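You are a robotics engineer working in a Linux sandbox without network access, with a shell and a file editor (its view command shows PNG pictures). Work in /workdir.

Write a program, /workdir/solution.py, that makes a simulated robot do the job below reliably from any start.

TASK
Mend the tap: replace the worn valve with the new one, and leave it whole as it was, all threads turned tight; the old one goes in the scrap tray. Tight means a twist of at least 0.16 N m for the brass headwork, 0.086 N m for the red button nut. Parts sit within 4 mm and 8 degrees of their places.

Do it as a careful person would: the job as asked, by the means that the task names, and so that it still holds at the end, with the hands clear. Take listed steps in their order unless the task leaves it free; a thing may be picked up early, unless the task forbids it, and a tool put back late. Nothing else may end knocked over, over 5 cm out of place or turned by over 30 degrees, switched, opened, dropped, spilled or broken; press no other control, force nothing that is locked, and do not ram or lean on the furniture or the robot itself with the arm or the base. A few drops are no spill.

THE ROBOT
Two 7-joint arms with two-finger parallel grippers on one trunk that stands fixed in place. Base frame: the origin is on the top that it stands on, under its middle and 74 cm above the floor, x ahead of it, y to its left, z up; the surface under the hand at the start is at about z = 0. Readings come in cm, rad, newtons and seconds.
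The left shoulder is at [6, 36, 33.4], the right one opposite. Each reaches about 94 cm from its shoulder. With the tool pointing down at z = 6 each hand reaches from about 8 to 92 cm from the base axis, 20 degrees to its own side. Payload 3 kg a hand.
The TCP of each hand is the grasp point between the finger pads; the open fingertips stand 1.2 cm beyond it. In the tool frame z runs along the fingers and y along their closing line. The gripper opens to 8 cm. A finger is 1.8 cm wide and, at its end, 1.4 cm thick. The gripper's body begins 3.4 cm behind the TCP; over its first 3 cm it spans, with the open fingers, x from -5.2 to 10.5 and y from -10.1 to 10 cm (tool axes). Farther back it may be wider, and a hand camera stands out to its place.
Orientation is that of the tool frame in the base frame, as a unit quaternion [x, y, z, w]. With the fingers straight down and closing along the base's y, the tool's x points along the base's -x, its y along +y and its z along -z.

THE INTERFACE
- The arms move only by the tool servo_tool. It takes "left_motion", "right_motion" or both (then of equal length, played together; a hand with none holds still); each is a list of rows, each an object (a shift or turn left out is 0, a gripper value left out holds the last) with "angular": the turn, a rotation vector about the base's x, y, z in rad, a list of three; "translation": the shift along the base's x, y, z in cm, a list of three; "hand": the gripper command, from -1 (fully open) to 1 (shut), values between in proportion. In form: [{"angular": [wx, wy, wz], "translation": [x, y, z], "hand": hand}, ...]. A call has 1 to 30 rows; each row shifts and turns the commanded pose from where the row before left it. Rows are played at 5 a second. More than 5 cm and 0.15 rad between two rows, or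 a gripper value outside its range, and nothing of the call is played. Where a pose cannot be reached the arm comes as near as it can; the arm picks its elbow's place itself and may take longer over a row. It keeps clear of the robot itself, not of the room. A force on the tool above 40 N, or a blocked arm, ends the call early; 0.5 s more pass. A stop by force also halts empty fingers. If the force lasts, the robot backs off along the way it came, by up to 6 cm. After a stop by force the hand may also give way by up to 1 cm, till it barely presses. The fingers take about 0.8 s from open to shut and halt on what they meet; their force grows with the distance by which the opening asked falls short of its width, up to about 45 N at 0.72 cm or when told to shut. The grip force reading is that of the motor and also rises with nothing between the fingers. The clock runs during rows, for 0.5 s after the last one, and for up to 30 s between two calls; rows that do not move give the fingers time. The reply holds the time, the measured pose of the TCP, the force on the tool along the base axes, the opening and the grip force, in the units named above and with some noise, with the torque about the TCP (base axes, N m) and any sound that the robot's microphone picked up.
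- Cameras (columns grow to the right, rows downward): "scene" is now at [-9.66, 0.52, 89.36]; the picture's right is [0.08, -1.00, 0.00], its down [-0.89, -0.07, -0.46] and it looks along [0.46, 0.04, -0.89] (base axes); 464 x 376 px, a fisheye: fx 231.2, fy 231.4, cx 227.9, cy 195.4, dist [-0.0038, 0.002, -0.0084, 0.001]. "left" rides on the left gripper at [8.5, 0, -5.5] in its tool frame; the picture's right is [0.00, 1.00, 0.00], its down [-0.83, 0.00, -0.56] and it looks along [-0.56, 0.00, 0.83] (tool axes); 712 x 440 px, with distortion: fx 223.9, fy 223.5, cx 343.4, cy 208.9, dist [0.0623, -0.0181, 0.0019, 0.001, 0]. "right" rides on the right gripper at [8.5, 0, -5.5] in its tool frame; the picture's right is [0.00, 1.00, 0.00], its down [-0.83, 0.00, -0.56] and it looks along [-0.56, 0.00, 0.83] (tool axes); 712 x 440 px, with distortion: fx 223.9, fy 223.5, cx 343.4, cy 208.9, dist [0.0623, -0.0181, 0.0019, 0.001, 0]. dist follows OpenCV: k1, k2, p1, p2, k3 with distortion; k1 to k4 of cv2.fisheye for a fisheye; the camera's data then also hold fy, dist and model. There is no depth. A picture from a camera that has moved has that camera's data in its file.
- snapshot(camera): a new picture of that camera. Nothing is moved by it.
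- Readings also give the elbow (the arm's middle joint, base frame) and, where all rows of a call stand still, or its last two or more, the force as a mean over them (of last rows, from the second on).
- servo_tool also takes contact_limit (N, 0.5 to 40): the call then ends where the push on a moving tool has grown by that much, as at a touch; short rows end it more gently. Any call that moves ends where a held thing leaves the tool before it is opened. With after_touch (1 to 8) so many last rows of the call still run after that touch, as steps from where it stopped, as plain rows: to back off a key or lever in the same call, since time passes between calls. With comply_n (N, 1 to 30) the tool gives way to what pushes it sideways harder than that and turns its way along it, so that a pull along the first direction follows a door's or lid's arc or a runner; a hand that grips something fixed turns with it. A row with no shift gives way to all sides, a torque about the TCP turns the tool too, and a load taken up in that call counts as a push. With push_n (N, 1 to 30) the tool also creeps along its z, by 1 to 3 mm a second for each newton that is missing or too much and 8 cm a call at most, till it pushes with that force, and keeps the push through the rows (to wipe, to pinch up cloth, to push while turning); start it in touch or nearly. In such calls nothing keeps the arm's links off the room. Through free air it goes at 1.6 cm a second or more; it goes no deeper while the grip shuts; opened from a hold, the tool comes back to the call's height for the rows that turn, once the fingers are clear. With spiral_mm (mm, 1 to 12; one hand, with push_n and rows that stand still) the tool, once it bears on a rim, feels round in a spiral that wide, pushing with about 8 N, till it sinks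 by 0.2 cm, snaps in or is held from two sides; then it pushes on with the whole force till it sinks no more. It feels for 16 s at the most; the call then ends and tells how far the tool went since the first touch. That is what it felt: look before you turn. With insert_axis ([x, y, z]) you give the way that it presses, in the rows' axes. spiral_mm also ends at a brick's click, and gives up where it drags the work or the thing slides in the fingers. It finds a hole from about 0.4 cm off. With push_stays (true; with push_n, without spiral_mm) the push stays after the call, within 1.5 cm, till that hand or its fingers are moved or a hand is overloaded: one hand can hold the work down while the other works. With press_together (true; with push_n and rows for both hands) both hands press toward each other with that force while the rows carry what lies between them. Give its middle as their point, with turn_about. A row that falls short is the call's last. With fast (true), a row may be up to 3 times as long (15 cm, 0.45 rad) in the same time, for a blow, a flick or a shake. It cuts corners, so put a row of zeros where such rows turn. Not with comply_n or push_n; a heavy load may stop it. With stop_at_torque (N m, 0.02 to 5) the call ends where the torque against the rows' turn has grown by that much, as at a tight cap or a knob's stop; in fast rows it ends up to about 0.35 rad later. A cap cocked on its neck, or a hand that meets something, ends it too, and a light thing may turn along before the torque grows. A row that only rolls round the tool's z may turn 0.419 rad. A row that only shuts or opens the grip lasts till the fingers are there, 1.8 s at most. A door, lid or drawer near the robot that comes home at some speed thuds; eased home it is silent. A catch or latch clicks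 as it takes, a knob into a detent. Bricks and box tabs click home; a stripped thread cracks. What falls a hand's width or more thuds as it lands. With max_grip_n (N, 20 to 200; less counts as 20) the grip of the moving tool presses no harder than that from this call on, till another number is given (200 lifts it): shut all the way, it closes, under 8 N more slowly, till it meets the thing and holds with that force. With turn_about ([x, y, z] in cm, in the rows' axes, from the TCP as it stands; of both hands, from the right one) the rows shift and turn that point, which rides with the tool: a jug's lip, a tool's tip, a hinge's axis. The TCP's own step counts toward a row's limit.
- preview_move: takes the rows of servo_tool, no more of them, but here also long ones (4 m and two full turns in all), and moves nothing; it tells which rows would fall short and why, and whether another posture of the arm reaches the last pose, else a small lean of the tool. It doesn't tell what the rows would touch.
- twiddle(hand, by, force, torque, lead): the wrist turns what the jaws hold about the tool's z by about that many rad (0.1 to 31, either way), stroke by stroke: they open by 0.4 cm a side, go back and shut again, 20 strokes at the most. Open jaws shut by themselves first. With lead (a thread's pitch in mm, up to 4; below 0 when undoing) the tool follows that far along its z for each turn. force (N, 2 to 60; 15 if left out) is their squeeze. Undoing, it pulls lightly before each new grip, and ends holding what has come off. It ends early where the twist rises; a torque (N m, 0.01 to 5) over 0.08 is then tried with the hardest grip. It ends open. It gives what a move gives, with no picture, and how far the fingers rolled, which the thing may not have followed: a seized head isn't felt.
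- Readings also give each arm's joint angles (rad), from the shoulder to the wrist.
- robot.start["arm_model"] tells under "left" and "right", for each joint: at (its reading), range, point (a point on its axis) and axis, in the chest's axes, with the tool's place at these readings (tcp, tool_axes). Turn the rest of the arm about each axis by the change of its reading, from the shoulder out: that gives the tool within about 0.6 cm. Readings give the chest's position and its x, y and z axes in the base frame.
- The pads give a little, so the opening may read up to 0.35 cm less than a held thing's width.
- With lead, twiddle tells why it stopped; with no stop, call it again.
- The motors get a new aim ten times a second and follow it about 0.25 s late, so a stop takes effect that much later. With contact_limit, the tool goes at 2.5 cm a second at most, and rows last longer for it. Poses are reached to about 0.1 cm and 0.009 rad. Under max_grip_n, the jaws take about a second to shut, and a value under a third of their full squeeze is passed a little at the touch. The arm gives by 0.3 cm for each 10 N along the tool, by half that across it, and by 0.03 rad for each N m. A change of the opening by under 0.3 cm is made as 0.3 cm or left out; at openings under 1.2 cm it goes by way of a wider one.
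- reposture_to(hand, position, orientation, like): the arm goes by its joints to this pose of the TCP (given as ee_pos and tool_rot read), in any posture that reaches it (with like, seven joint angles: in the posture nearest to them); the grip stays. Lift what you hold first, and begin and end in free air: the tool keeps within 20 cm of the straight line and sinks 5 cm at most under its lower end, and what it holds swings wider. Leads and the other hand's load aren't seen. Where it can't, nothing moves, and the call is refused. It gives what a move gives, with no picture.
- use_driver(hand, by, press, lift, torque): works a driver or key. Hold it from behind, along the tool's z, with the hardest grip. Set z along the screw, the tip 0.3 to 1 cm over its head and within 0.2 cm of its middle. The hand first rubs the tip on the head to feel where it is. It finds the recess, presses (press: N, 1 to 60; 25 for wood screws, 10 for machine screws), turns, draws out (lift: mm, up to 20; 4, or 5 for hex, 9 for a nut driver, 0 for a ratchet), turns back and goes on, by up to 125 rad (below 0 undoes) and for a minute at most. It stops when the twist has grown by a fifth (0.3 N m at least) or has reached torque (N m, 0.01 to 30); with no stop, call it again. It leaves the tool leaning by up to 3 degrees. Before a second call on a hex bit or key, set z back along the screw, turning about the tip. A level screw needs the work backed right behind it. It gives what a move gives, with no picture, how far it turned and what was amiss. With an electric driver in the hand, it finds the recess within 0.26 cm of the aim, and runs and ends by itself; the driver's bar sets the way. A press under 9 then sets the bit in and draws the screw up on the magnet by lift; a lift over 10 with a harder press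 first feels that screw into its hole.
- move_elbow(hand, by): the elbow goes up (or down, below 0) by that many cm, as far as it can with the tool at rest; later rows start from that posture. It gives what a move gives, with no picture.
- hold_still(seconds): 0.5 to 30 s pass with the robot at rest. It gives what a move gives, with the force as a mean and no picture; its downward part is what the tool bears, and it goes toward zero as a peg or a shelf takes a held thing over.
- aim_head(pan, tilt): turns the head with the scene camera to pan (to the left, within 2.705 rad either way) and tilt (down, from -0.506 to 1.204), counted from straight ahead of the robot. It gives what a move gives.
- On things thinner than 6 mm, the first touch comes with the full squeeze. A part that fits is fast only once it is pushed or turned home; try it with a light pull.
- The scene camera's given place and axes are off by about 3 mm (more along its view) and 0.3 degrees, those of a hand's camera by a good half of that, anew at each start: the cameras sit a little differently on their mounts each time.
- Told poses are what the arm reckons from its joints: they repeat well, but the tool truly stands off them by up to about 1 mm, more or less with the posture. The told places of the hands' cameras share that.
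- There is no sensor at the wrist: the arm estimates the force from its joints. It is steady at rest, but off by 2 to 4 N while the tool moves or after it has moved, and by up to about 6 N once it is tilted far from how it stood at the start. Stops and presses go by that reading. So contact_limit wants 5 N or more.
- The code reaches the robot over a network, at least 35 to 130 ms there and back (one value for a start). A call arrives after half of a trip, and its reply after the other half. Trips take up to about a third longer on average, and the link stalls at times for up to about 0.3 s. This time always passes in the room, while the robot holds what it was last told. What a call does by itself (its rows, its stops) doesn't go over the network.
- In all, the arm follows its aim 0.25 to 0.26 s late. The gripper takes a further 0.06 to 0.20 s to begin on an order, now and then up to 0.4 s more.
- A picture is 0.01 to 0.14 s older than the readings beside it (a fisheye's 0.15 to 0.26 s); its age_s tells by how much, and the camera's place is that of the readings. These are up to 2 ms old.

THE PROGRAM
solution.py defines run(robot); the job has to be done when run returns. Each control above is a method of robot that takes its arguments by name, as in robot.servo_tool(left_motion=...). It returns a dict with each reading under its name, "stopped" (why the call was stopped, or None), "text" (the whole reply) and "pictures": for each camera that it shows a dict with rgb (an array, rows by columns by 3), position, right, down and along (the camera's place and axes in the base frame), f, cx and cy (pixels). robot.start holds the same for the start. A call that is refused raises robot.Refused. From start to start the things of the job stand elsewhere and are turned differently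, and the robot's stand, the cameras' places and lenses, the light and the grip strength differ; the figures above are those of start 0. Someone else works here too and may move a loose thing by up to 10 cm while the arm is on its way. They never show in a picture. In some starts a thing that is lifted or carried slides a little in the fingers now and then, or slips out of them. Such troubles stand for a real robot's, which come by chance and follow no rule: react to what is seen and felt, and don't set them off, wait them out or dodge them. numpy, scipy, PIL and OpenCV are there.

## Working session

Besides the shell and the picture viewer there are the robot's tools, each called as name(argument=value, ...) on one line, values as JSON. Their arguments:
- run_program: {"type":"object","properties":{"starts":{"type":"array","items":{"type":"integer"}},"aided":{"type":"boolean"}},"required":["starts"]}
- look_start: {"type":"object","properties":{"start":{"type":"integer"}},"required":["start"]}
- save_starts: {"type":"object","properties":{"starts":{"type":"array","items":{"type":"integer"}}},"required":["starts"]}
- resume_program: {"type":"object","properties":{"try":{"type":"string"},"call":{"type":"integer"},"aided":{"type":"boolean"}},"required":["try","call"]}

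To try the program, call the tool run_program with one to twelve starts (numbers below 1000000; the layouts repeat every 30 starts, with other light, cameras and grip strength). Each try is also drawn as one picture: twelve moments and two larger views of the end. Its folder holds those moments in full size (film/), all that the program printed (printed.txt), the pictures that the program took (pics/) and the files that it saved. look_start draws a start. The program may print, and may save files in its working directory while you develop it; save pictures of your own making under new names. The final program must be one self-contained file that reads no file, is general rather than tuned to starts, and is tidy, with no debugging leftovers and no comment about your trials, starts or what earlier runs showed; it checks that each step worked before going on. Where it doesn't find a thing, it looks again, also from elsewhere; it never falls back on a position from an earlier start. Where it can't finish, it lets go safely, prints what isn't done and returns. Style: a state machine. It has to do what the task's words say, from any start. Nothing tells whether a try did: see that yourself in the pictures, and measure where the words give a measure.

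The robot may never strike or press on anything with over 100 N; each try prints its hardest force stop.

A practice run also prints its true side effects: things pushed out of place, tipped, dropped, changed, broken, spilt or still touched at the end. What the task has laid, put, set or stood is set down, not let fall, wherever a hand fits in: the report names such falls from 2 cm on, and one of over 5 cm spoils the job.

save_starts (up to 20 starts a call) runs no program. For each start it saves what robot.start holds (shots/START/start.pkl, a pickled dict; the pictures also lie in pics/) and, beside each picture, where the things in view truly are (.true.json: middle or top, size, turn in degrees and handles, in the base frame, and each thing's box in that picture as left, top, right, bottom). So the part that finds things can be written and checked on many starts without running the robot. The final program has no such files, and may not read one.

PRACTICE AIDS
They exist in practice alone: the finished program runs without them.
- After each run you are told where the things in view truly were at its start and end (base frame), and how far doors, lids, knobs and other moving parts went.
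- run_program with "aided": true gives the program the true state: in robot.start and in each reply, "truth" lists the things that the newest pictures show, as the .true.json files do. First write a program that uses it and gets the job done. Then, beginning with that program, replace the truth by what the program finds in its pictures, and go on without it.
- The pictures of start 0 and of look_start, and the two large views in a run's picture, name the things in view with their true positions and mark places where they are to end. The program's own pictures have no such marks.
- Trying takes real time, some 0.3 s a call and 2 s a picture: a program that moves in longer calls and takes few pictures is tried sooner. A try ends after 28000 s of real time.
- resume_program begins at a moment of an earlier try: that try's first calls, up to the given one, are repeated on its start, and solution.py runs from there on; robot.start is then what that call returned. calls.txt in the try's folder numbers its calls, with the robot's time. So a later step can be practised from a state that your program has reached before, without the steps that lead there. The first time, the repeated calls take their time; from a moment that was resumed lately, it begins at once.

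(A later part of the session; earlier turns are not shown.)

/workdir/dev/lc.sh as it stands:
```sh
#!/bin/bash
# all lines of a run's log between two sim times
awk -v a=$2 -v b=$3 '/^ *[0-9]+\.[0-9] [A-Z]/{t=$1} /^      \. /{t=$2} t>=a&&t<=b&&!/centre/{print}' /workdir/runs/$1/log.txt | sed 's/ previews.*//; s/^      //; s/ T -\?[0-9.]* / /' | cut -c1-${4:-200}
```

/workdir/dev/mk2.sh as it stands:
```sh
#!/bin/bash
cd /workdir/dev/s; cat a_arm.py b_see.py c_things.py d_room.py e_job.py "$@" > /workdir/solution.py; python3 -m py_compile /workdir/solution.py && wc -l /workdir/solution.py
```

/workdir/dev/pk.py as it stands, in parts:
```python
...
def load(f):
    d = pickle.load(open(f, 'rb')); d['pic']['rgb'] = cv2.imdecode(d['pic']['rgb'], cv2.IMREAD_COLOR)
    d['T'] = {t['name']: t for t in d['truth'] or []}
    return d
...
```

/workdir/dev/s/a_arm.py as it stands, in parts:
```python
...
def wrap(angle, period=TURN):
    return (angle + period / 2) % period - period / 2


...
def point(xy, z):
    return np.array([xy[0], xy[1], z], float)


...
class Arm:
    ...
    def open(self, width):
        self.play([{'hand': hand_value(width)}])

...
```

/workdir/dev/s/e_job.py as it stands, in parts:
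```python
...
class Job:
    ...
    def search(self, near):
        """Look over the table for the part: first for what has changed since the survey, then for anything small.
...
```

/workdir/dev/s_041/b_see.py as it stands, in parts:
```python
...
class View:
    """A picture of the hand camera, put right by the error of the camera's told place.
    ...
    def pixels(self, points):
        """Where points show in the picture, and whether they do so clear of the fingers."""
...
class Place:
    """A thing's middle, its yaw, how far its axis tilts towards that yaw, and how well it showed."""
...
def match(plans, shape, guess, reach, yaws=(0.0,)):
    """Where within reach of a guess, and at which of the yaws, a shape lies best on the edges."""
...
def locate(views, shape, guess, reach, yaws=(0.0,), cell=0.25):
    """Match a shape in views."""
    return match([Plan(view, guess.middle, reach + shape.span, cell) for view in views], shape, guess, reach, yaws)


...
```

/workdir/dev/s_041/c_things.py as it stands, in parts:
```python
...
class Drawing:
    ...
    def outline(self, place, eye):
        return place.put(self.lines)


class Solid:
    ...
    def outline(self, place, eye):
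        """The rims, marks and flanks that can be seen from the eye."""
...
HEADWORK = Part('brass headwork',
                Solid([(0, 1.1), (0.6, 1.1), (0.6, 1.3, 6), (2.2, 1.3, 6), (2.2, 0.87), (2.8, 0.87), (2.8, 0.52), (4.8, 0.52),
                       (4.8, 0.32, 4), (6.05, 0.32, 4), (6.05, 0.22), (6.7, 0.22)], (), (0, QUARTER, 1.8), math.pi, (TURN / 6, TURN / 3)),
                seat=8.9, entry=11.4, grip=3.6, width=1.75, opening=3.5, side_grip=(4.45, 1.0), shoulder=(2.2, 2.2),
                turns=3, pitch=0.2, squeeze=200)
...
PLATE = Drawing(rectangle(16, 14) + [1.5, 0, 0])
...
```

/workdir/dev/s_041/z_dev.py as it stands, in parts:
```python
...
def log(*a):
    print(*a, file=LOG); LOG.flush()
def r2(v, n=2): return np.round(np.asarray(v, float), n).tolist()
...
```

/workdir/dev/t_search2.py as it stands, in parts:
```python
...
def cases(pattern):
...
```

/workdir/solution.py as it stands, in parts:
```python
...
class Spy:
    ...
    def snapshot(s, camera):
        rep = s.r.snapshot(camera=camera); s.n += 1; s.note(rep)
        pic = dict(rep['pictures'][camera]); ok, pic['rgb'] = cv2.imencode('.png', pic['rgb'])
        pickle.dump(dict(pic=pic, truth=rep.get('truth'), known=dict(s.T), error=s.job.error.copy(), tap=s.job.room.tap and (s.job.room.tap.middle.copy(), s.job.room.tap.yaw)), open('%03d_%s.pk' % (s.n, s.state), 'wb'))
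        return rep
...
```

```bash
cd /workdir; grep -E "see_on_tap|contact|^ *[0-9.]+ (FIT|SCREW|TIGHT)" runs/043_start120/log.txt | cut -c1-150; grep -B3 -A6 "TROUBLE in pick" runs/043_start128/log.txt | cut -c1-170
```

```text
      .   45.3 servo 2  {'contact_limit': 7} [22.44, 7.75, 18.02] F [0.5, -0.8, -0.8] T 0.0 w 0.0 q [0.4, 0.0, 0.8, 2.5, -0.0, 0.6, 1.8] 
      .   47.1 servo 8  {'contact_limit': 6} [22.47, 7.72, 17.48] F [1.0, -0.2, -0.3] T 0.04 w 0.0 q [0.4, 0.0, 0.8, 2.5, -0.0, 0.6, 1.8] stopped in r
      .   50.4 servo 4  {'contact_limit': 9} [22.49, 7.7, 16.41] F [2.2, -0.8, -0.3] T -0.04 w 2.91 q [0.4, 0.1, 0.8, 2.5, -0.1, 0.6, 1.8] 
      .  118.7 servo 7  {'contact_limit': 8} [22.47, 7.63, 17.73] F [1.0, -1.3, -1.2] T 0.02 w 1.77 q [0.1, 0.0, 1.1, 2.5, -0.1, 0.6, -3.2] 
      .  127.3 servo 12  {'contact_limit': 9} [33.45, -5.28, 2.94] F [0.9, -1.4, 0.3] T -0.15 w 1.77 q [0.2, 0.4, 0.5, 2.6, -0.8, 0.3, -1.5] 
      .  130.2 servo 13  {'contact_limit': 6} [33.48, -5.3, 1.53] F [0.1, 0.2, 0.1] T -0.01 w 1.77 q [0.3, 0.5, 0.4, 2.6, -0.9, 0.2, -1.4] stopped in 
   see_on_tap [22.5, 7.6, 14.35] yaw 56 tilt 0 score 0.63 | true [22.5, 7.6, 14.4] yaw -124.0 tilt 0
      .  146.8 servo 5  {'contact_limit': 7} [22.46, 7.63, 16.81] F [0.0, -0.4, -0.4] T 0.15 w 1.25 q [0.9, 0.0, 0.3, 2.5, -0.0, 0.6, -2.1] 
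      .  148.6 servo 8  {'contact_limit': 6} [22.5, 7.7, 16.28] F [0.0, -1.0, 1.1] T 0.08 w 1.25 q [0.9, 0.1, 0.3, 2.5, -0.0, 0.6, -2.1] stopped in ro
      .  151.9 servo 4  {'contact_limit': 9} [22.51, 7.66, 15.02] F [-1.0, -2.0, -1.8] T 0.03 w 6.03 q [0.9, 0.1, 0.3, 2.5, -0.0, 0.6, -2.1] 
      .  163.5 servo 12  {'contact_limit': 9} [45.49, -25.28, 2.84] F [-0.7, -0.3, 1.6] T -0.11 w 2.94 q [0.3, 0.3, -0.0, 2.6, 0.1, 0.2, -2.1] 
      .  166.6 servo 12  {'contact_limit': 6} [45.49, -25.21, 1.28] F [0.4, -0.1, 1.1] T 0.03 w 2.94 q [0.3, 0.4, -0.0, 2.6, 0.1, 0.1, -2.1] stopped i
      .  176.2 servo 8  {'contact_limit': 7} [22.5, 7.68, 15.48] F [1.2, 0.3, -2.1] T 0.13 w 1.38 q [0.7, 0.1, 0.5, 2.5, -0.1, 0.6, -1.1] 
      .  178.1 servo 8  {'contact_limit': 6} [22.49, 7.67, 14.94] F [1.4, -0.1, -0.9] T 0.04 w 1.38 q [0.7, 0.1, 0.5, 2.5, -0.1, 0.5, -1.0] stopped in
      .  181.2 servo 4  {'contact_limit': 9} [22.43, 7.63, 13.91] F [0.8, 0.5, 0.3] T 0.04 w 3.17 q [0.8, 0.1, 0.4, 2.5, -0.1, 0.5, -1.0] 
      .  191.9 servo 12  {'contact_limit': 9} [26.51, -8.26, 2.9] F [1.2, -0.1, -0.3] T -0.07 w 2.03 q [0.8, 0.3, 0.1, 2.8, -0.3, 0.0, -1.1] 
      .  195.0 servo 13  {'contact_limit': 6} [26.5, -8.25, 1.39] F [0.3, 1.4, -0.3] T -0.03 w 2.03 q [0.8, 0.3, 0.0, 2.8, -0.3, -0.0, -1.1] stopped i
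      .  203.6 servo 11  {'contact_limit': 7} [22.47, 7.61, 14.25] F [-1.2, -2.7, 1.0] T -0.06 w 1.64 q [0.7, 0.1, 0.5, 2.5, -0.1, 0.5, -1.0] 
      .  205.4 servo 8  {'contact_limit': 6} [22.51, 7.62, 13.75] F [-0.3, -1.8, 0.7] T -0.15 w 1.64 q [0.7, 0.1, 0.5, 2.5, -0.1, 0.5, -1.0] stopped i
      .  208.8 servo 5  {'contact_limit': 9} [22.5, 7.62, 12.29] F [-0.4, -1.7, 0.3] T 0.06 w 5.43 q [0.7, 0.2, 0.5, 2.5, -0.2, 0.5, -1.0] 
      .  224.0 servo 11  {'contact_limit': 7} [22.44, 7.59, 14.32] F [0.2, -1.8, -1.1] T 0.04 w 1.56 q [0.9, 0.1, 0.3, 2.5, -0.1, 0.5, -1.0] 
      .  225.8 servo 8  {'contact_limit': 6} [22.48, 7.59, 13.75] F [-0.3, -1.3, 0.1] T -0.1 w 1.56 q [0.9, 0.1, 0.3, 2.5, -0.1, 0.5, -1.0] stopped in
      .  229.3 servo 5  {'contact_limit': 9} [22.47, 7.56, 12.3] F [0.0, -1.4, -0.9] T -0.08 w 5.46 q [0.9, 0.2, 0.3, 2.5, -0.1, 0.5, -1.0] 
      .  243.4 servo 11  {'contact_limit': 7} [22.53, 7.58, 14.34] F [1.1, -0.4, 0.5] T -0.04 w 1.53 q [0.9, 0.1, 0.3, 2.5, -0.1, 0.5, -1.0] 
      .  245.4 servo 8  {'contact_limit': 6} [22.53, 7.61, 13.74] F [0.9, -0.2, -0.2] T -0.08 w 1.53 q [0.9, 0.1, 0.3, 2.5, -0.1, 0.5, -1.0] stopped i
      .  249.0 servo 5  {'contact_limit': 9} [22.52, 7.6, 12.31] F [1.1, -1.1, -1.8] T -0.06 w 5.43 q [0.9, 0.2, 0.3, 2.5, -0.1, 0.5, -1.0] 
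      .  259.5 servo 12  {'contact_limit': 9} [36.4, 2.76, 4.31] F [0.2, 0.8, -3.0] T 0.07 w 4.0 q [0.8, 0.4, 0.1, 2.4, -0.1, 0.3, -1.3] 
      .  262.6 servo 16  {'contact_limit': 6} [36.38, 2.73, 2.8] F [1.6, -0.6, -1.0] T 0.06 w 4.0 q [0.8, 0.5, 0.1, 2.4, -0.1, 0.3, -1.3] stopped in r
      .  275.6 servo 15  {'contact_limit': 7} [22.39, 7.61, 12.84] F [1.3, -0.3, -1.1] T 0.09 w 2.13 q [0.9, 0.1, 0.3, 2.5, -0.1, 0.5, 1.8] 
      .  277.4 servo 8  {'contact_limit': 6} [22.39, 7.6, 12.34] F [0.9, -0.9, 0.0] T 0.01 w 2.13 q [0.9, 0.2, 0.3, 2.5, -0.1, 0.5, 1.8] stopped in ro
      .  279.9 servo 1  {'contact_limit': 9} [22.38, 7.58, 12.54] F [0.4, -0.3, -0.5] T -0.04 w 3.54 q [0.9, 0.2, 0.3, 2.5, -0.1, 0.5, 1.8] 
      .  283.5 servo 5  {'contact_limit': 6} [22.39, 7.63, 12.35] F [1.0, -0.4, 1.7] T -0.06 w 2.11 q [0.9, 0.2, 0.3, 2.5, -0.1, 0.5, 1.8] stopped in 
      .  296.2 servo 5  {'contact_limit': 6} [22.39, 7.56, 12.49] F [0.4, 0.1, 0.5] T -0.05 w 2.21 q [0.9, 0.2, 0.3, 2.5, -0.1, 0.5, 1.8] stopped in r
      .  308.1 servo 5  {'contact_limit': 6} [22.41, 7.59, 12.64] F [0.1, -0.1, -0.8] T -0.07 w 2.24 q [0.8, 0.2, 0.3, 2.5, -0.1, 0.5, 1.8] stopped in
      .  320.1 servo 5  {'contact_limit': 6} [22.43, 7.58, 12.77] F [0.6, -0.7, -0.2] T 0.0 w 2.16 q [0.8, 0.1, 0.4, 2.5, -0.1, 0.5, 1.8] stopped in r
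      .  327.1 servo 8  {'contact_limit': 8} [22.39, 7.54, 13.58] F [1.5, -1.9, -3.1] T 0.03 w 1.69 q [0.1, 0.3, 1.1, 2.5, -0.5, 0.6, -2.9] 
      .  336.4 servo 12  {'contact_limit': 9} [34.41, -11.31, 4.95] F [0.5, -1.7, -0.6] T -0.03 w 1.69 q [0.2, 0.3, 0.4, 2.7, -0.6, 0.2, -1.7] 
      .  339.6 servo 16  {'contact_limit': 6} [34.46, -11.32, 3.46] F [-1.4, -0.7, 2.3] T 0.1 w 1.69 q [0.2, 0.3, 0.3, 2.7, -0.7, 0.2, -1.7] stopped i
      .  353.0 servo 14  {'contact_limit': 7} [22.56, 7.59, 13.23] F [-0.5, -0.3, -0.4] T 0.19 w 0.0 q [0.9, 0.1, 0.3, 2.5, -0.1, 0.5, -1.6] 
      .  355.1 servo 8  {'contact_limit': 6} [22.56, 7.61, 12.62] F [-0.6, 0.2, -1.3] T 0.07 w 0.0 q [0.9, 0.1, 0.3, 2.5, -0.1, 0.5, -1.6] stopped in 
      .  359.4 servo 5  {'contact_limit': 9} [22.49, 7.58, 10.99] F [-2.2, -1.2, -0.8] T 0.0 w 2.39 q [0.9, 0.2, 0.3, 2.5, -0.1, 0.4, -1.6] 
      .  371.7 servo 11  {'contact_limit': 9} [31.31, -23.66, 4.76] F [0.8, -1.0, 0.6] T 0.17 w 0.52 q [-1.4, -0.3, 2.2, 2.9, 1.3, 0.2, -2.9] 
      .  374.9 servo 16  {'contact_limit': 6} [31.39, -23.62, 3.28] F [-1.1, -1.8, -0.3] T -0.13 w 0.52 q [-1.5, -0.4, 2.3, 2.9, 1.5, 0.3, -3.0] stopp
      .  406.5 servo 9  {'contact_limit': 9} [27.24, 26.68, 3.78] F [0.8, -0.3, -0.3] T 0.12 w 2.5 q [0.7, 0.9, 0.6, 1.7, -0.7, 0.8, -0.3] 
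 415.0 FIT new valve previews 19 cpu 19
      .  422.6 servo 17  {'contact_limit': 6} [22.38, 7.63, 11.0] F [1.3, -1.3, 0.5] T -0.07 w 0.55 q [-0.0, 0.5, 1.1, 2.5, -0.9, 0.6, -1.7] stopped i
      .  432.1 servo 14  {'contact_limit': 7} [22.38, 7.61, 13.15] F [0.8, 1.0, -2.0] T 0.05 w 0.0 q [-0.1, 0.5, 1.2, 2.5, -0.8, 0.7, -1.8] 
      .  434.0 servo 8  {'contact_limit': 6} [22.41, 7.69, 12.63] F [0.7, 0.6, -1.2] T 0.01 w 0.0 q [-0.1, 0.5, 1.2, 2.5, -0.8, 0.7, -1.8] stopped in 
      .  451.0 servo 10  {'contact_limit': 9} [34.39, -11.32, 3.57] F [0.6, -0.2, -0.6] T 0.04 w 3.61 q [0.7, 0.3, 0.0, 2.8, -0.1, 0.1, -2.4] 
      .  455.5 servo 5  {'contact_limit': 6} [34.38, -11.34, 3.45] F [0.9, 0.4, -0.6] T 0.1 w 2.11 q [0.7, 0.3, 0.0, 2.8, -0.1, 0.1, -2.4] stopped in 
      .  462.7 servo 5  {'contact_limit': 6} [34.39, -11.26, 3.44] F [-0.7, 0.2, 2.1] T -0.09 w 2.31 q [1.0, 0.3, -0.2, 2.7, 0.4, 0.1, -1.2] stopped i
 464.8 FIT brass headwork previews 24 cpu 22
      .  474.8 servo 20  {'contact_limit': 6} [22.49, 7.57, 12.97] F [-1.0, 0.5, -1.3] T 0.15 w 1.72 q [1.6, 0.1, -0.4, 2.5, 0.1, 0.5, -2.4] stopped i
   contact [22.5, 7.6, 12.8] yaw -21.0 tilt 0 wanted 57 axis [22.48, 7.59]
 474.8 SCREW brass headwork previews 25 cpu 22
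      .  482.0 servo 7  {'contact_limit': 8} [22.47, 7.6, 12.84] F [0.4, -0.1, -2.5] T 0.05 w 1.69 q [1.9, 0.2, -0.6, 2.5, 0.2, 0.5, 1.6] stopped in r
      .  489.3 servo 5  {'contact_limit': 6} [22.51, 7.55, 12.79] F [0.7, -0.8, -0.4] T 0.02 w 2.18 q [1.3, 0.1, -0.1, 2.5, 0.0, 0.5, -3.3] stopped in
      .  500.7 servo 5  {'contact_limit': 6} [22.49, 7.58, 12.65] F [-0.2, -0.6, 0.1] T -0.04 w 2.16 q [1.2, 0.1, -0.0, 2.5, 0.0, 0.5, -3.3] stopped i
      .  512.1 servo 5  {'contact_limit': 6} [22.47, 7.58, 12.49] F [0.4, -0.8, 0.2] T -0.16 w 2.24 q [1.2, 0.1, 0.0, 2.5, -0.0, 0.5, -3.2] stopped in
 517.0 TIGHTEN_HEADWORK brass headwork previews 25 cpu 22
      .  524.3 servo 15  {'contact_limit': 7} [22.44, 7.58, 12.95] F [0.7, -0.4, -0.9] T 0.1 w 2.21 q [1.5, 0.1, -0.3, 2.5, 0.1, 0.5, -1.6] 
      .  526.0 servo 8  {'contact_limit': 6} [22.47, 7.57, 12.38] F [1.3, -1.6, -0.1] T -0.04 w 2.21 q [1.5, 0.2, -0.3, 2.5, 0.1, 0.5, -1.6] stopped i
      .  528.5 servo 1  {'contact_limit': 9} [22.47, 7.58, 12.47] F [1.4, -2.8, -1.0] T 0.03 w 3.51 q [1.5, 0.2, -0.3, 2.5, 0.1, 0.5, -1.6] 
      .  531.7 servo 5  {'contact_limit': 6} [22.54, 7.55, 12.39] F [1.1, -1.3, -0.9] T 0.05 w 2.21 q [1.5, 0.2, -0.3, 2.5, 0.1, 0.5, -1.6] stopped in
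   see_on_tap [22.47, 7.56, 12.25] yaw 160 tilt 0 score 0.59 | true [22.5, 7.6, 12.3] yaw -21.0 tilt 0
      .  547.9 servo 15  {'contact_limit': 7} [22.49, 7.57, 12.86] F [0.3, -0.5, -0.3] T 0.03 w 2.21 q [1.5, 0.1, -0.3, 2.5, 0.1, 0.5, -1.6] 
      .  549.7 servo 8  {'contact_limit': 6} [22.47, 7.58, 12.35] F [-0.5, -0.2, -0.1] T 0.04 w 2.21 q [1.5, 0.2, -0.3, 2.5, 0.1, 0.5, -1.6] stopped i
      .  552.4 servo 1  {'contact_limit': 9} [22.47, 7.58, 12.55] F [0.1, 0.3, -1.9] T -0.05 w 3.51 q [1.5, 0.2, -0.3, 2.5, 0.1, 0.5, -1.6] 
      .  555.8 servo 5  {'contact_limit': 6} [22.5, 7.56, 12.36] F [0.5, -0.6, -2.2] T -0.13 w 2.21 q [1.5, 0.2, -0.3, 2.5, 0.1, 0.5, -1.6] stopped in
   see_on_tap [22.47, 7.56, 12.25] yaw 159 tilt 0 score 0.60 | true [22.5, 7.6, 12.3] yaw -21.0 tilt 0
      .  571.6 servo 15  {'contact_limit': 7} [22.49, 7.58, 12.86] F [0.3, -0.3, -0.5] T 0.07 w 2.21 q [1.6, 0.1, -0.4, 2.5, 0.1, 0.5, -0.0] 
      .  573.5 servo 8  {'contact_limit': 6} [22.57, 7.6, 12.35] F [0.3, -0.6, 0.7] T 0.0 w 2.21 q [1.7, 0.2, -0.4, 2.5, 0.1, 0.5, -0.1] stopped in ro
      .  584.7 servo 11  {'contact_limit': 9} [36.32, 2.75, 2.77] F [0.3, -0.1, 0.4] T -0.02 w 5.36 q [1.4, 0.5, -0.4, 2.4, 0.6, 0.4, -0.3] 
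 587.7 FIT bell cover previews 29 cpu 26
      .  595.5 servo 5  {'contact_limit': 9} [22.45, 7.51, 16.67] F [0.6, 0.2, 0.3] T -0.04 w 3.95 q [1.7, 0.0, -0.5, 2.5, 0.0, 0.6, 0.4] 
      .  602.1 servo 30  {'contact_limit': 6} [22.42, 7.56, 12.28] F [-0.2, -1.7, 1.7] T -0.06 w 3.95 q [1.8, 0.2, -0.5, 2.5, 0.2, 0.5, 0.3] 
      .  603.3 servo 3  {'contact_limit': 6} [22.44, 7.55, 12.18] F [0.1, -0.7, -0.5] T -0.02 w 3.85 q [1.8, 0.2, -0.5, 2.5, 0.2, 0.5, 0.3] stopped in
      .  613.1 servo 11  {'contact_limit': 7} [22.49, 7.53, 14.24] F [0.7, 1.0, 0.7] T 0.04 w 1.51 q [1.8, 0.1, -0.5, 2.5, 0.1, 0.5, 0.4] 
      .  614.9 servo 8  {'contact_limit': 6} [22.49, 7.54, 13.74] F [-0.4, 0.8, 0.7] T 0.06 w 1.51 q [1.7, 0.1, -0.5, 2.5, 0.1, 0.5, 0.3] stopped in r
      .  629.2 servo 14  {'contact_limit': 9} [26.59, -8.27, 1.39] F [0.9, -0.5, -0.6] T -0.14 w 3.22 q [1.3, 0.4, -0.1, 2.7, 0.9, 0.1, -0.6] 
 636.0 FIT spindle collar previews 33 cpu 28
      .  644.3 servo 28  {'contact_limit': 6} [22.58, 7.68, 15.05] F [1.4, -0.2, -0.7] T -0.06 w 2.03 q [1.4, 0.1, -0.2, 2.5, 0.0, 0.6, -1.2] stopped 
      .  648.8 servo 3  {'contact_limit': 6} [22.53, 7.62, 13.78] F [0.9, 1.4, -0.8] T 0.01 w 2.03 q [1.4, 0.1, -0.2, 2.5, 0.0, 0.5, -1.2] stopped in 
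      .  657.8 servo 8  {'contact_limit': 7} [22.51, 7.61, 15.5] F [-0.9, -1.7, -1.5] T -0.01 w 1.35 q [1.4, 0.1, -0.2, 2.5, 0.0, 0.6, -1.2] 
      .  659.6 servo 8  {'contact_limit': 6} [22.51, 7.6, 14.95] F [0.8, -1.3, 0.5] T 0.0 w 1.35 q [1.4, 0.1, -0.2, 2.5, 0.0, 0.5, -1.2] stopped in ro
      .  671.0 servo 14  {'contact_limit': 9} [45.5, -25.17, 1.41] F [-0.2, -1.5, 0.8] T -0.01 w 6.03 q [0.7, 0.4, -0.3, 2.6, 0.7, 0.2, -2.6] 
 674.6 FIT cross handle previews 36 cpu 29
      .  685.5 servo 20  {'contact_limit': 6} [22.52, 7.51, 16.1] F [0.2, -0.8, -2.4] T -0.13 w 2.94 q [1.3, 0.1, -0.1, 2.5, 0.0, 0.6, -0.8] stopped i
      .  693.0 servo 4  {'contact_limit': 6} [22.45, 7.66, 15.1] F [0.1, -0.3, -1.1] T -0.15 w 2.94 q [1.3, 0.1, -0.1, 2.5, 0.0, 0.5, -0.8] stopped in
      .  701.8 servo 5  {'contact_limit': 7} [22.47, 7.64, 16.8] F [1.3, -0.8, 0.9] T 0.11 w 1.25 q [1.3, 0.0, -0.1, 2.5, 0.0, 0.6, -0.8] 
      .  703.5 servo 8  {'contact_limit': 6} [22.47, 7.65, 16.29] F [1.0, -1.3, -0.3] T 0.03 w 1.25 q [1.3, 0.1, -0.1, 2.5, 0.0, 0.6, -0.8] stopped in
      .  715.5 servo 14  {'contact_limit': 9} [33.43, -5.28, 1.37] F [0.4, -0.6, -1.8] T -0.07 w 2.89 q [1.0, 0.4, -0.1, 2.6, 0.3, 0.1, -1.3] 
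 722.2 FIT red button nut previews 40 cpu 31
      .  728.0 servo 7  {'contact_limit': 6} [22.49, 7.58, 16.95] F [-0.2, -0.6, 0.9] T 0.01 w 1.82 q [0.6, 0.0, 0.6, 2.5, -0.0, 0.6, -2.4] stopped in
   contact [22.5, 7.6, 16.1] yaw -69.0 tilt 0 wanted 57 axis [22.48, 7.59]
 728.0 SCREW red button nut previews 41 cpu 31
      .  735.4 servo 7  {'contact_limit': 8} [22.5, 7.58, 16.88] F [1.1, -1.5, -1.9] T -0.15 w 1.79 q [0.8, 0.0, 0.5, 2.5, -0.0, 0.6, 1.8] stopped in 
 796.1 TIGHTEN_NUT red button nut previews 41 cpu 31
      .  800.6 servo 2  {'contact_limit': 7} [22.46, 7.58, 18.03] F [-1.0, -0.1, -0.9] T -0.01 w 0.0 q [0.6, 0.0, 0.6, 2.5, -0.0, 0.6, -0.7] 
      .  802.5 servo 8  {'contact_limit': 6} [22.46, 7.59, 17.48] F [-0.1, -1.1, -0.1] T -0.03 w 0.0 q [0.6, 0.0, 0.6, 2.5, -0.0, 0.6, -0.7] stopped i
      .  805.8 servo 4  {'contact_limit': 9} [22.45, 7.61, 16.45] F [1.2, -0.9, 0.5] T -0.08 w 2.91 q [0.6, 0.1, 0.6, 2.5, -0.1, 0.6, -0.7] 
      .  830.4 servo 2  {'contact_limit': 7} [22.51, 7.62, 17.99] F [-0.8, -0.3, -1.0] T 0.05 w 0.0 q [0.6, 0.0, 0.6, 2.5, -0.0, 0.6, 0.1] 
      .  832.4 servo 8  {'contact_limit': 6} [22.48, 7.58, 17.48] F [-1.0, -0.5, -1.2] T -0.02 w 0.0 q [0.6, 0.0, 0.6, 2.5, -0.0, 0.6, 0.1] stopped in
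      .  365.2 servo 10  {'contact_limit': 9} [26.99, 41.72, 3.86] F [-1.1, -2.2, 1.0] T 0.05 w 2.41 q [1.2, 1.4, 0.1, 0.5, 0.1, 1.2, 1.6] 
      .  366.9 servo 1 [1.0] {'max_grip_n': 22} [27.0, 41.71, 3.83] F [-1.0, -2.5, 0.9] T 0.06 w 0.51 q [1.2, 1.4, 0.1, 0.5, 0.1, 1.2, 1.6] 
      .  367.7 servo 3   [27.0, 41.71, 3.82] F [-1.3, -2.6, 0.9] T 0.05 w 0.55 q [1.2, 1.4, 0.1, 0.5, 0.1, 1.2, 1.6] 
   TROUBLE in pick : the hand cannot get there
 367.7 RECOVER new valve previews 54 cpu 19
      .  369.2 servo 4   [26.95, 41.69, 15.43] F [-1.6, -1.1, -0.5] T 0.03 w 0.55 q [1.2, 1.2, 0.2, 0.7, 0.0, 1.3, 1.7] 
      .  373.8 servo 16   [27.0, -9.89, 28.08] F [-1.7, -0.7, -0.1] T 0.02 w 0.55 q [0.7, -0.6, 0.1, 2.7, 0.3, 1.1, 1.0] 
      .  374.9 repos 0  {'hand': 'right', 'position': [36.0, -10.0, 28.0], 'orientation': [0.19389693300240865, 0.9810219056536197, 0.0, 0.0], 'like': [0.714090698612158,
 374.9 SET_DOWN new valve previews 55 cpu 19
   first_in_reach [42.51, -31.39, 2.9] yaw -0.39 lean -0.20
```

```bash
cd /workdir; dev/lc.sh 043_start120 436 475 175 | grep -v "^\. .*servo 1 " | head -30; cat > /tmp/probe.py <<'E'
def run(robot):
    s = robot.start
    print({k: s[k] for k in ('t', 'right_ee_pos', 'right_wrist_force', 'right_ft_torque', 'right_grip_width', 'right_joint angles', 'stopped')})
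    for t in s.get('truth', []) or []:
        if t['name'] in ('pillar tap', 'brass headwork', 'worn valve'): print(t['name'], t['centre'], t['yaw'], t.get('tilt'))
    r = robot.snapshot(camera='right')
    for t in r.get('truth', []) or []:
        if t['name'] in ('pillar tap', 'brass headwork', 'worn valve'): print(t['name'], t['centre'], t['yaw'], t.get('tilt'))
E
cp /tmp/probe.py solution.py
```

```text
.  436.2 move_ 0  {'hand': 'right', 'by': 30} [22.35, 7.62, 13.54] F [-1.0, 1.0, -1.2] w 0.0 q [0.2, 0.2, 1.0, 2.5, -0.4, 0.5, -2.1] 
.  438.3 servo 8   [36.02, -9.98, 28.08] F [1.5, -0.5, -1.9] w 0.0 q [0.1, -0.5, 0.6, 2.6, 0.3, 1.0, -3.1] 
.  440.2 repos 0  {'hand': 'right', 'position': [36.0, -10.0, 28.0], 'orientation': [-0.9810012921050325, -0.1940011981619101, 0.0, -0.0], 'like': [0.714090698612158, -0.2, 0.
 440.2 FIND brass headwork
   first_in_reach [28.47, -11.28, 11.35] yaw 3.14 lean 0.00
.  442.1 servo 6 [-1.0]  [28.45, -11.36, 11.37] F [1.0, -0.3, 0.4] w 8.01 q [0.7, -0.1, 0.1, 2.9, 0.0, 0.3, -2.3] 
find_part 1 [34.38, -11.26, 3.35] yaw 30 tilt 0 score 0.65
find_part 1 [34.38, -11.25, 3.35] yaw 33 tilt 0 score 0.64
   examine [34.5, -11.3] -> [34.38, -11.25, 3.35] yaw 33 tilt 0 score 0.64 | true [34.4, -11.3, 3.3] yaw -149.0 tilt 0
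 442.1 PICK brass headwork
   first_in_reach [34.38, -11.25, 3.6] yaw 3.14 lean 0.00
.  446.9 servo 2 [0.125]  [34.48, -11.29, 8.96] F [0.2, -0.7, 1.7] w 6.01 q [0.6, 0.1, 0.1, 2.8, -0.0, 0.3, -2.4] 
.  451.0 servo 10  {'contact_limit': 9} [34.39, -11.32, 3.57] F [0.6, -0.2, -0.6] w 3.61 q [0.7, 0.3, 0.0, 2.8, -0.1, 0.1, -2.4] 
.  455.5 servo 5  {'contact_limit': 6} [34.38, -11.34, 3.45] F [0.9, 0.4, -0.6] w 2.11 q [0.7, 0.3, 0.0, 2.8, -0.1, 0.1, -2.4] stopped in row 5 (right hand): the force on the 
.  459.4 servo 4   [34.43, -11.24, 3.47] F [0.4, -0.7, -0.8] w 3.48 q [1.0, 0.3, -0.2, 2.7, 0.4, 0.1, -1.2] 
.  462.7 servo 5  {'contact_limit': 6} [34.39, -11.26, 3.44] F [-0.7, 0.2, 2.1] w 2.31 q [1.0, 0.3, -0.2, 2.7, 0.4, 0.1, -1.2] stopped in row 3 (right hand): the force on the 
.  464.8 servo 3   [34.41, -11.31, 4.91] F [1.6, -0.5, -1.4] w 1.79 q [1.1, 0.2, -0.3, 2.8, 0.4, 0.2, -1.1] 
 464.8 FIT brass headwork
   first_in_reach [22.48, 7.59, 12.94] yaw 3.55 lean 0.00
.  466.3 servo 4   [34.45, -11.32, 15.94] F [-0.1, 0.6, -2.2] w 1.79 q [1.2, -0.2, -0.5, 2.8, -0.2, 0.5, -0.7] 
.  469.9 servo 15   [22.47, 7.58, 15.98] F [0.1, -1.3, -1.2] w 1.77 q [1.5, 0.1, -0.3, 2.5, 0.0, 0.6, -2.4] 
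.  474.8 servo 20  {'contact_limit': 6} [22.49, 7.57, 12.97] F [-1.0, 0.5, -1.3] w 1.72 q [1.6, 0.1, -0.4, 2.5, 0.1, 0.5, -2.4] stopped in row 18 (right hand): the force on th
   contact [22.5, 7.6, 12.8] yaw -21.0 tilt 0 wanted 57 axis [22.48, 7.59]
 474.8 SCREW brass headwork
```

resume_program(try="042_start128", call=169, aided=true)

```text
start 128: the program ran to its end; ended at 291 s after 1 calls; force stops 0; side effects: tp head is still touched; picture: runs/044_start128/film.png
truly, at the start (base frame, cm): pillar tap middle [26.3, 15.8, 4.8], turned -54.0 degrees; bell cover middle [27.5, 16.7, 11.0], turned -54.0 degrees; cross handle middle [27.5, 16.7, 14.4], turned -54.0 degrees; scrap top [28.1, -14.1, 0.4], turned -78.0 degrees; tap leaflet middle [49.3, 58.7, 13.3], turned -89.0 degrees; spares board middle [27.0, 42.0, 0.5], turned -90.0 degrees; orange t-shirt middle [59.3, 18.9, 3.6], its own corners (two of the hem, then the upper outer ends) [[51.4, 18.5, 0.5], [58.6, 19.3, 0.5], [64.2, 9.1, 0.5], [53.8, 26.6, 0.5]], the middle of its top edge [67.7, 16.6, 0.9], 21% lying open; white washing tub middle [59.0, 18.0, 4.5], turned -90.0 degrees
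truly, at the end (base frame, cm): pillar tap middle [26.3, 15.8, 4.8], turned -54.0 degrees; bell cover middle [43.5, -21.4, 1.5], turned -57.0 degrees; black spindle collar middle [53.5, -11.4, 0.6], turned -84.0 degrees; cross handle middle [43.5, -10.4, 0.7], turned -54.0 degrees; brass headwork middle [27.6, 16.7, 12.8], turned -30.0 degrees; red button nut middle [32.5, 0.6, 0.6], turned 28.0 degrees; worn valve middle [27.5, 16.7, 9.8], turned -54.0 degrees; scrap top [28.1, -14.1, 0.4], turned -78.0 degrees; spares board middle [27.0, 42.0, 0.5], turned -90.0 degrees; white washing tub middle [59.0, 18.0, 4.5], turned -90.0 degrees; orange t-shirt middle [59.3, 18.9, 3.6], its own corners (two of the hem, then the upper outer ends) [[51.4, 18.5, 0.5], [58.6, 19.3, 0.5], [64.2, 9.1, 0.5], [53.8, 26.6, 0.5]], the middle of its top edge [67.7, 16.6, 0.9], 21% lying open; scrap tray middle [28.1, -14.1, 1.3], turned -78.0 degrees; tap leaflet middle [49.3, 58.7, 13.3], turned -89.0 degrees
{'t': 290.7, 'right_ee_pos': [27.61, 16.74, 13.75], 'right_wrist_force': [1.4, 2.1, 0.3], 'right_ft_torque': [0.22, -0.16, 0.08], 'right_grip_width': 1.09, 'right_joint angles': [0.131, 0.724, 1.1, 2.089, -0.874, 0.888, -2.684], 'stopped': "stopped in row 8 (right hand): the force on the tool changed by as much as was asked; the commanded pose now lies on the row's line, as far along as the tool got"}
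pillar tap [26.3, 15.8, 4.8] -54.0 0
pillar tap [26.3, 15.8, 4.8] -54.0 0
brass headwork [27.6, 16.7, 12.8] -30.0 0
worn valve [27.5, 16.7, 9.8] -54.0 0
```

```bash
cd /workdir; cat > solution.py <<'E'
def run(robot):
    def show(tag, s, look=False):
        out = [tag, s['right_ee_pos'], s['right_wrist_force'], s['right_ft_torque'], s['right_grip_width'], s['right_grip_force'], (s['stopped'] or '')[:30]]
        if look:
            for t in robot.snapshot(camera='right').get('truth', []) or []:
                if t['name'] in ('brass headwork',): out += [t['centre'], t['yaw'], t.get('tilt')]
        print(*out)
    show('start', robot.start, True)
    for k in range(6):
        show('up', robot.servo_tool(right_motion=[{'translation': [0, 0, 0.1]}]), k % 2 == 1)
E
```

```text
(no output)
```

resume_program(try="042_start128", call=167, aided=true)

```text
start 128: the program ran to its end; ended at 292 s after 10 calls; force stops 0; side effects: tp head is still touched; picture: runs/045_start128/film.png
truly, at the start (base frame, cm): pillar tap middle [26.3, 15.8, 4.8], turned -54.0 degrees; bell cover middle [27.5, 16.7, 11.0], turned -54.0 degrees; cross handle middle [27.5, 16.7, 14.4], turned -54.0 degrees; scrap top [28.1, -14.1, 0.4], turned -78.0 degrees; tap leaflet middle [49.3, 58.7, 13.3], turned -89.0 degrees; spares board middle [27.0, 42.0, 0.5], turned -90.0 degrees; orange t-shirt middle [59.3, 18.9, 3.6], its own corners (two of the hem, then the upper outer ends) [[51.4, 18.5, 0.5], [58.6, 19.3, 0.5], [64.2, 9.1, 0.5], [53.8, 26.6, 0.5]], the middle of its top edge [67.7, 16.6, 0.9], 21% lying open; white washing tub middle [59.0, 18.0, 4.5], turned -90.0 degrees
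truly, at the end (base frame, cm): pillar tap middle [26.3, 15.8, 4.8], turned -54.0 degrees; bell cover middle [43.5, -21.4, 1.5], turned -57.0 degrees; black spindle collar middle [53.5, -11.4, 0.6], turned -84.0 degrees; cross handle middle [43.5, -10.4, 0.7], turned -54.0 degrees; brass headwork middle [27.5, 16.7, 12.8], turned -12.0 degrees; red button nut middle [32.5, 0.6, 0.6], turned 28.0 degrees; worn valve middle [27.5, 16.7, 9.8], turned -54.0 degrees; scrap top [28.1, -14.1, 0.4], turned -78.0 degrees; spares board middle [27.0, 42.0, 0.5], turned -90.0 degrees; white washing tub middle [59.0, 18.0, 4.5], turned -90.0 degrees; scrap tray middle [28.1, -14.1, 1.3], turned -78.0 degrees; orange t-shirt middle [59.3, 18.9, 3.6], its own corners (two of the hem, then the upper outer ends) [[51.4, 18.5, 0.5], [58.6, 19.3, 0.5], [64.2, 9.1, 0.5], [53.8, 26.6, 0.5]], the middle of its top edge [67.7, 16.6, 0.9], 21% lying open; tap leaflet middle [49.3, 58.7, 13.3], turned -89.0 degrees
start [27.57, 16.61, 12.96] [-1.0, -0.8, -1.6] [0.14, -0.18, 0.1] 1.7 45.7  [27.6, 16.7, 12.8] -13.0 0
up [27.57, 16.61, 12.95] [-0.7, -1.1, -1.0] [0.16, -0.21, 0.1] 1.7 46.1 
up [27.55, 16.61, 13.09] [-0.6, -1.8, -1.5] [0.23, -0.21, 0.12] 1.7 45.8  [27.5, 16.7, 13.0] -13.0 0
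up [27.55, 16.61, 13.16] [-1.1, -1.8, -1.9] [0.25, -0.26, 0.1] 1.7 46.1 
up [27.55, 16.6, 13.28] [-0.8, -2.2, -0.8] [0.32, -0.25, 0.02] 1.7 46.3  [27.5, 16.7, 13.1] -13.0 0
up [27.55, 16.61, 13.34] [-1.1, -2.2, -0.6] [0.25, -0.39, -0.02] 1.7 45.9 
up [27.55, 16.61, 13.52] [-2.0, -0.2, -0.6] [0.07, -0.25, 0.02] 1.85 0.2  [27.5, 16.7, 12.8] -12.0 0
```

```bash
cd /workdir; dev/mk2.sh >/dev/null; python3 - <<'E'
import glob,re,math
w=lambda a,p:(a+p/2)%p-p/2
rows=[]
for f in sorted(glob.glob('runs/0[34]*/log.txt')):
    if '041_start102' in f: continue
    st=None; ex=pk=ft=None; n=0
    for l in open(f):
        m=re.match(r' *([\d.]+) ([A-Z_]+) (.*) previews',l)
        if m:
            st=(m[2],m[3])
            if st==('PICK','brass headwork'): n=0
            continue
        if not st or st[1]!='brass headwork': continue
        if st[0]=='FIND' and (m:=re.search(r'examine .* -> \[.*\] yaw (-?\d+) tilt 0 .*true .* yaw (-?[\d.]+)',l)): ex=(float(m[1]),float(m[2]))
        if st[0]=='PICK' and (m:=re.search(r'first_in_reach .* yaw (-?[\d.]+)',l)): pk=math.degrees(float(m[1]))
        if st[0]=='PICK' and 'max_grip' in l: n+=1
        if st[0]=='FIT' and (m:=re.search(r'contact \[.*\] yaw (-?[\d.]+) tilt \d+ wanted (-?\d+)',l)) and ex and pk is not None:
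            rows.append((round(w(float(m[1])-float(m[2]),90)),round(w(ex[0]-ex[1],180)),round(w(pk-ex[1],180)),round(w(pk-ex[1],30)),n,f.split('/')[1]))
rows.sort()
print(len(rows)); print('err, vision err, grip-part, mod30, grips')
for r in rows[:7]+rows[-9:]: print(r)
import numpy as np
e=np.array([r[0]+r[1] for r in rows]); g=np.array([r[2] for r in rows]); print('mech err sd',e.std(),'vision sd',np.std([w(r[1],60) for r in rows]))
for p in (15,22.5,30,45,60,90):
    A=np.c_[np.sin(2*np.pi*g/p),np.cos(2*np.pi*g/p),np.ones(len(g))]; c,res,*_=np.linalg.lstsq(A,np.clip(e,-15,15),rcond=None); print(p,c.round(1),np.sqrt(res/len(g)).round(2))
E
```

```text
30
err, vision err, grip-part, mod30, grips
(-8, -2, -59, 1, 2, '034_start67')
(-8, 0, -12, -12, 2, '032_start24')
(-5, -1, -11, -11, 2, '041_start103')
(-4, 1, 67, 7, 2, '033_start62')
(-3, 0, -56, 4, 2, '033_start60')
(-1, -1, -58, 2, 2, '041_start74')
(-1, -1, -57, 3, 2, '032_start20')
(2, -1, 4, 4, 2, '034_start68')
(2, 0, -26, 4, 2, '032_start22')
(4, -3, -2, -2, 2, '031_start42')
(4, 0, -28, 2, 2, '032_start16')
(5, -1, 6, 6, 2, '033_start65')
(6, -3, 21, -9, 2, '043_start128')
(10, -1, -76, 14, 1, '033_start43')
(12, 2, -31, -1, 2, '043_start120')
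(16, -1, 32, 2, 2, '031_start53')
mech err sd 12.36325199937298 vision sd 1.4019827229875392
15 [-0.7  2.4  0.6] [5.54]
22.5 [-2.2 -0.4  0.7] [5.6]
30 [0.9 1.7 0.4] [5.61]
45 [ 4.2 -1.   1.4] [4.79]
60 [ 0.3 -2.5  1.2] [5.41]
90 [-0.2 -1.9  1.2] [5.64]
```

```bash
cd /workdir; cat > /tmp/h1.py <<'E'
exec(open('/workdir/dev/base.py').read())
errs=[]; ims=[]
for f in sorted(glob.glob(R+'0[34]*/*_fit_headwork.pk')):
    d=load(f); t=[t for t in d['truth'] or [] if t['name']=='brass headwork']
    if not t: continue
    t=t[0]; v=View(d['pic'],d['error']); ty=math.radians(t['yaw'])
    g=Place(point(d['tap'][0],12.85), ty+np.random.uniform(-.25,.25))
    p=locate([v],HEADWORK.shape,g,0.2,g.yaw+np.linspace(-0.5,0.5,11),cell=0.05)
    errs.append((round(math.degrees(wrap(p.yaw-ty))),round(p.score,2)))
    if len(ims)<4:
        im=v.picture['rgb'].copy(); u,w,ok=v.pixels(HEADWORK.shape.outline(p,v.origin).mean(1))
        im=cv2.resize(im[180:360,260:430],None,fx=2,fy=2,interpolation=cv2.INTER_CUBIC)
        for a,b,o in zip(u,w,ok): cv2.circle(im,(int((a-260)*2),int((b-180)*2)),0,(0,255,0) if o else (255,0,0),1)
        ims.append(im)
print(errs); cv2.imwrite('/tmp/h1.png',np.hstack(ims)[...,::-1])
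E
python3 /tmp/h1.py
```

```text
[(-1, np.float64(0.09)), (-1, np.float64(0.14)), (-2, np.float64(0.11)), (0, np.float64(0.09)), (-1, np.float64(0.1)), (0, np.float64(0.11)), (0, np.float64(0.07)), (-1, np.float64(0.09)), (0, np.float64(0.1)), (0, np.float64(0.14)), (-1, np.float64(0.09)), (1, np.float64(0.08)), (1, np.float64(0.1)), (-1, np.float64(0.11)), (-1, np.float64(0.11)), (-1, np.float64(0.08)), (0, np.float64(0.09)), (-1, np.float64(0.09)), (0, np.float64(0.07)), (0, np.float64(0.09)), (0, np.float64(0.12)), (-1, np.float64(0.1)), (0, np.float64(0.09)), (3, np.float64(0.12)), (0, np.float64(0.11)), (-1, np.float64(0.07)), (1, np.float64(0.13)), (0, np.float64(0.07)), (-2, np.float64(0.07)), (0, np.float64(0.1)), (-2, np.float64(0.11))]
```

View /tmp/h1.png

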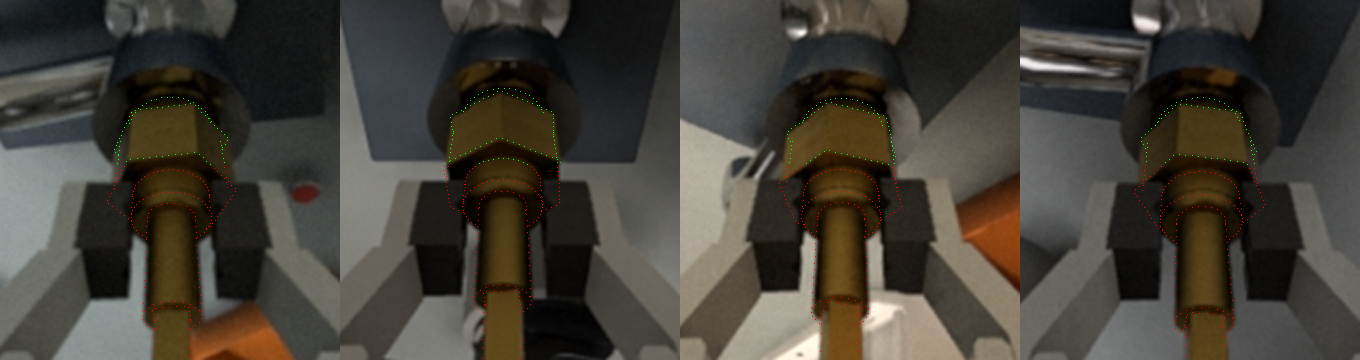

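```bash
cd /workdir; cat > /tmp/h2.py <<'E'
exec(open('/workdir/dev/t_search2.py').read())
import time
out=[]
seen=set()
for pat in ('040*','036*'):
  for c,room,part,views,old,t in cases(pat):
    if sum(r==c['run'] for r in [o[0] for o in out])>=2: continue
    t0=time.time()
    then,now=(locate(v,PLATE,room.tap,5.0,room.tap.yaw+np.linspace(-0.3,0.3,21),cell=0.12) for v in (old,views))
    out.append((c['run'],r2(now.xy-then.xy),round(math.degrees(now.yaw-then.yaw),1),round(float(now.score),2),r2(then.xy-room.tap.xy),round(time.time()-t0,1)))
for o in out: print(*o)
E
python3 /tmp/h2.py; grep -h "truly, at the" /dev/null; python3 - <<'E'
import pickle,glob
fs=sorted(glob.glob('/workdir/runs/040_start74/*.pk'))
last=None
for f in fs:
    t=pickle.load(open(f,'rb'))['known'].get('pillar tap'); k=(t['centre'],t['yaw'])
    if k!=last: print(f[-24:],k); last=k
E
```

```text
040_start64 [-0.01, -0.01] -0.1 0.73 [-0.09, -0.06] 0.6
040_start64 [-0.03, -0.01] -0.1 0.73 [-0.09, -0.06] 0.6
040_start71 [0.0, -0.0] -0.1 0.72 [-0.02, -0.13] 0.6
040_start71 [-0.01, 0.01] -0.1 0.7 [-0.02, -0.13] 0.6
040_start72 [0.01, 0.01] -0.0 0.44 [-0.14, -0.2] 0.6
040_start72 [0.03, -0.0] -0.1 0.43 [-0.14, -0.2] 0.6
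040_start73 [0.02, -0.04] 0.0 0.53 [0.01, -0.23] 0.6
040_start73 [0.01, -0.03] 0.1 0.53 [0.01, -0.23] 0.6
040_start74 [-0.0, -0.04] 0.1 0.63 [0.05, -0.19] 0.6
040_start74 [0.03, -0.03] 0.3 0.69 [0.05, -0.19] 0.6
040_start75 [0.02, 0.0] -0.1 0.56 [-0.16, -0.25] 0.6
040_start75 [-0.0, -0.01] -0.0 0.56 [-0.16, -0.25] 0.6
tart74/001_survey_nut.pk ([27.9, 20.2, 4.8], -66.0)
_start74/079_find_nut.pk ([29.3, 17.6, 4.8], -85.0)
```

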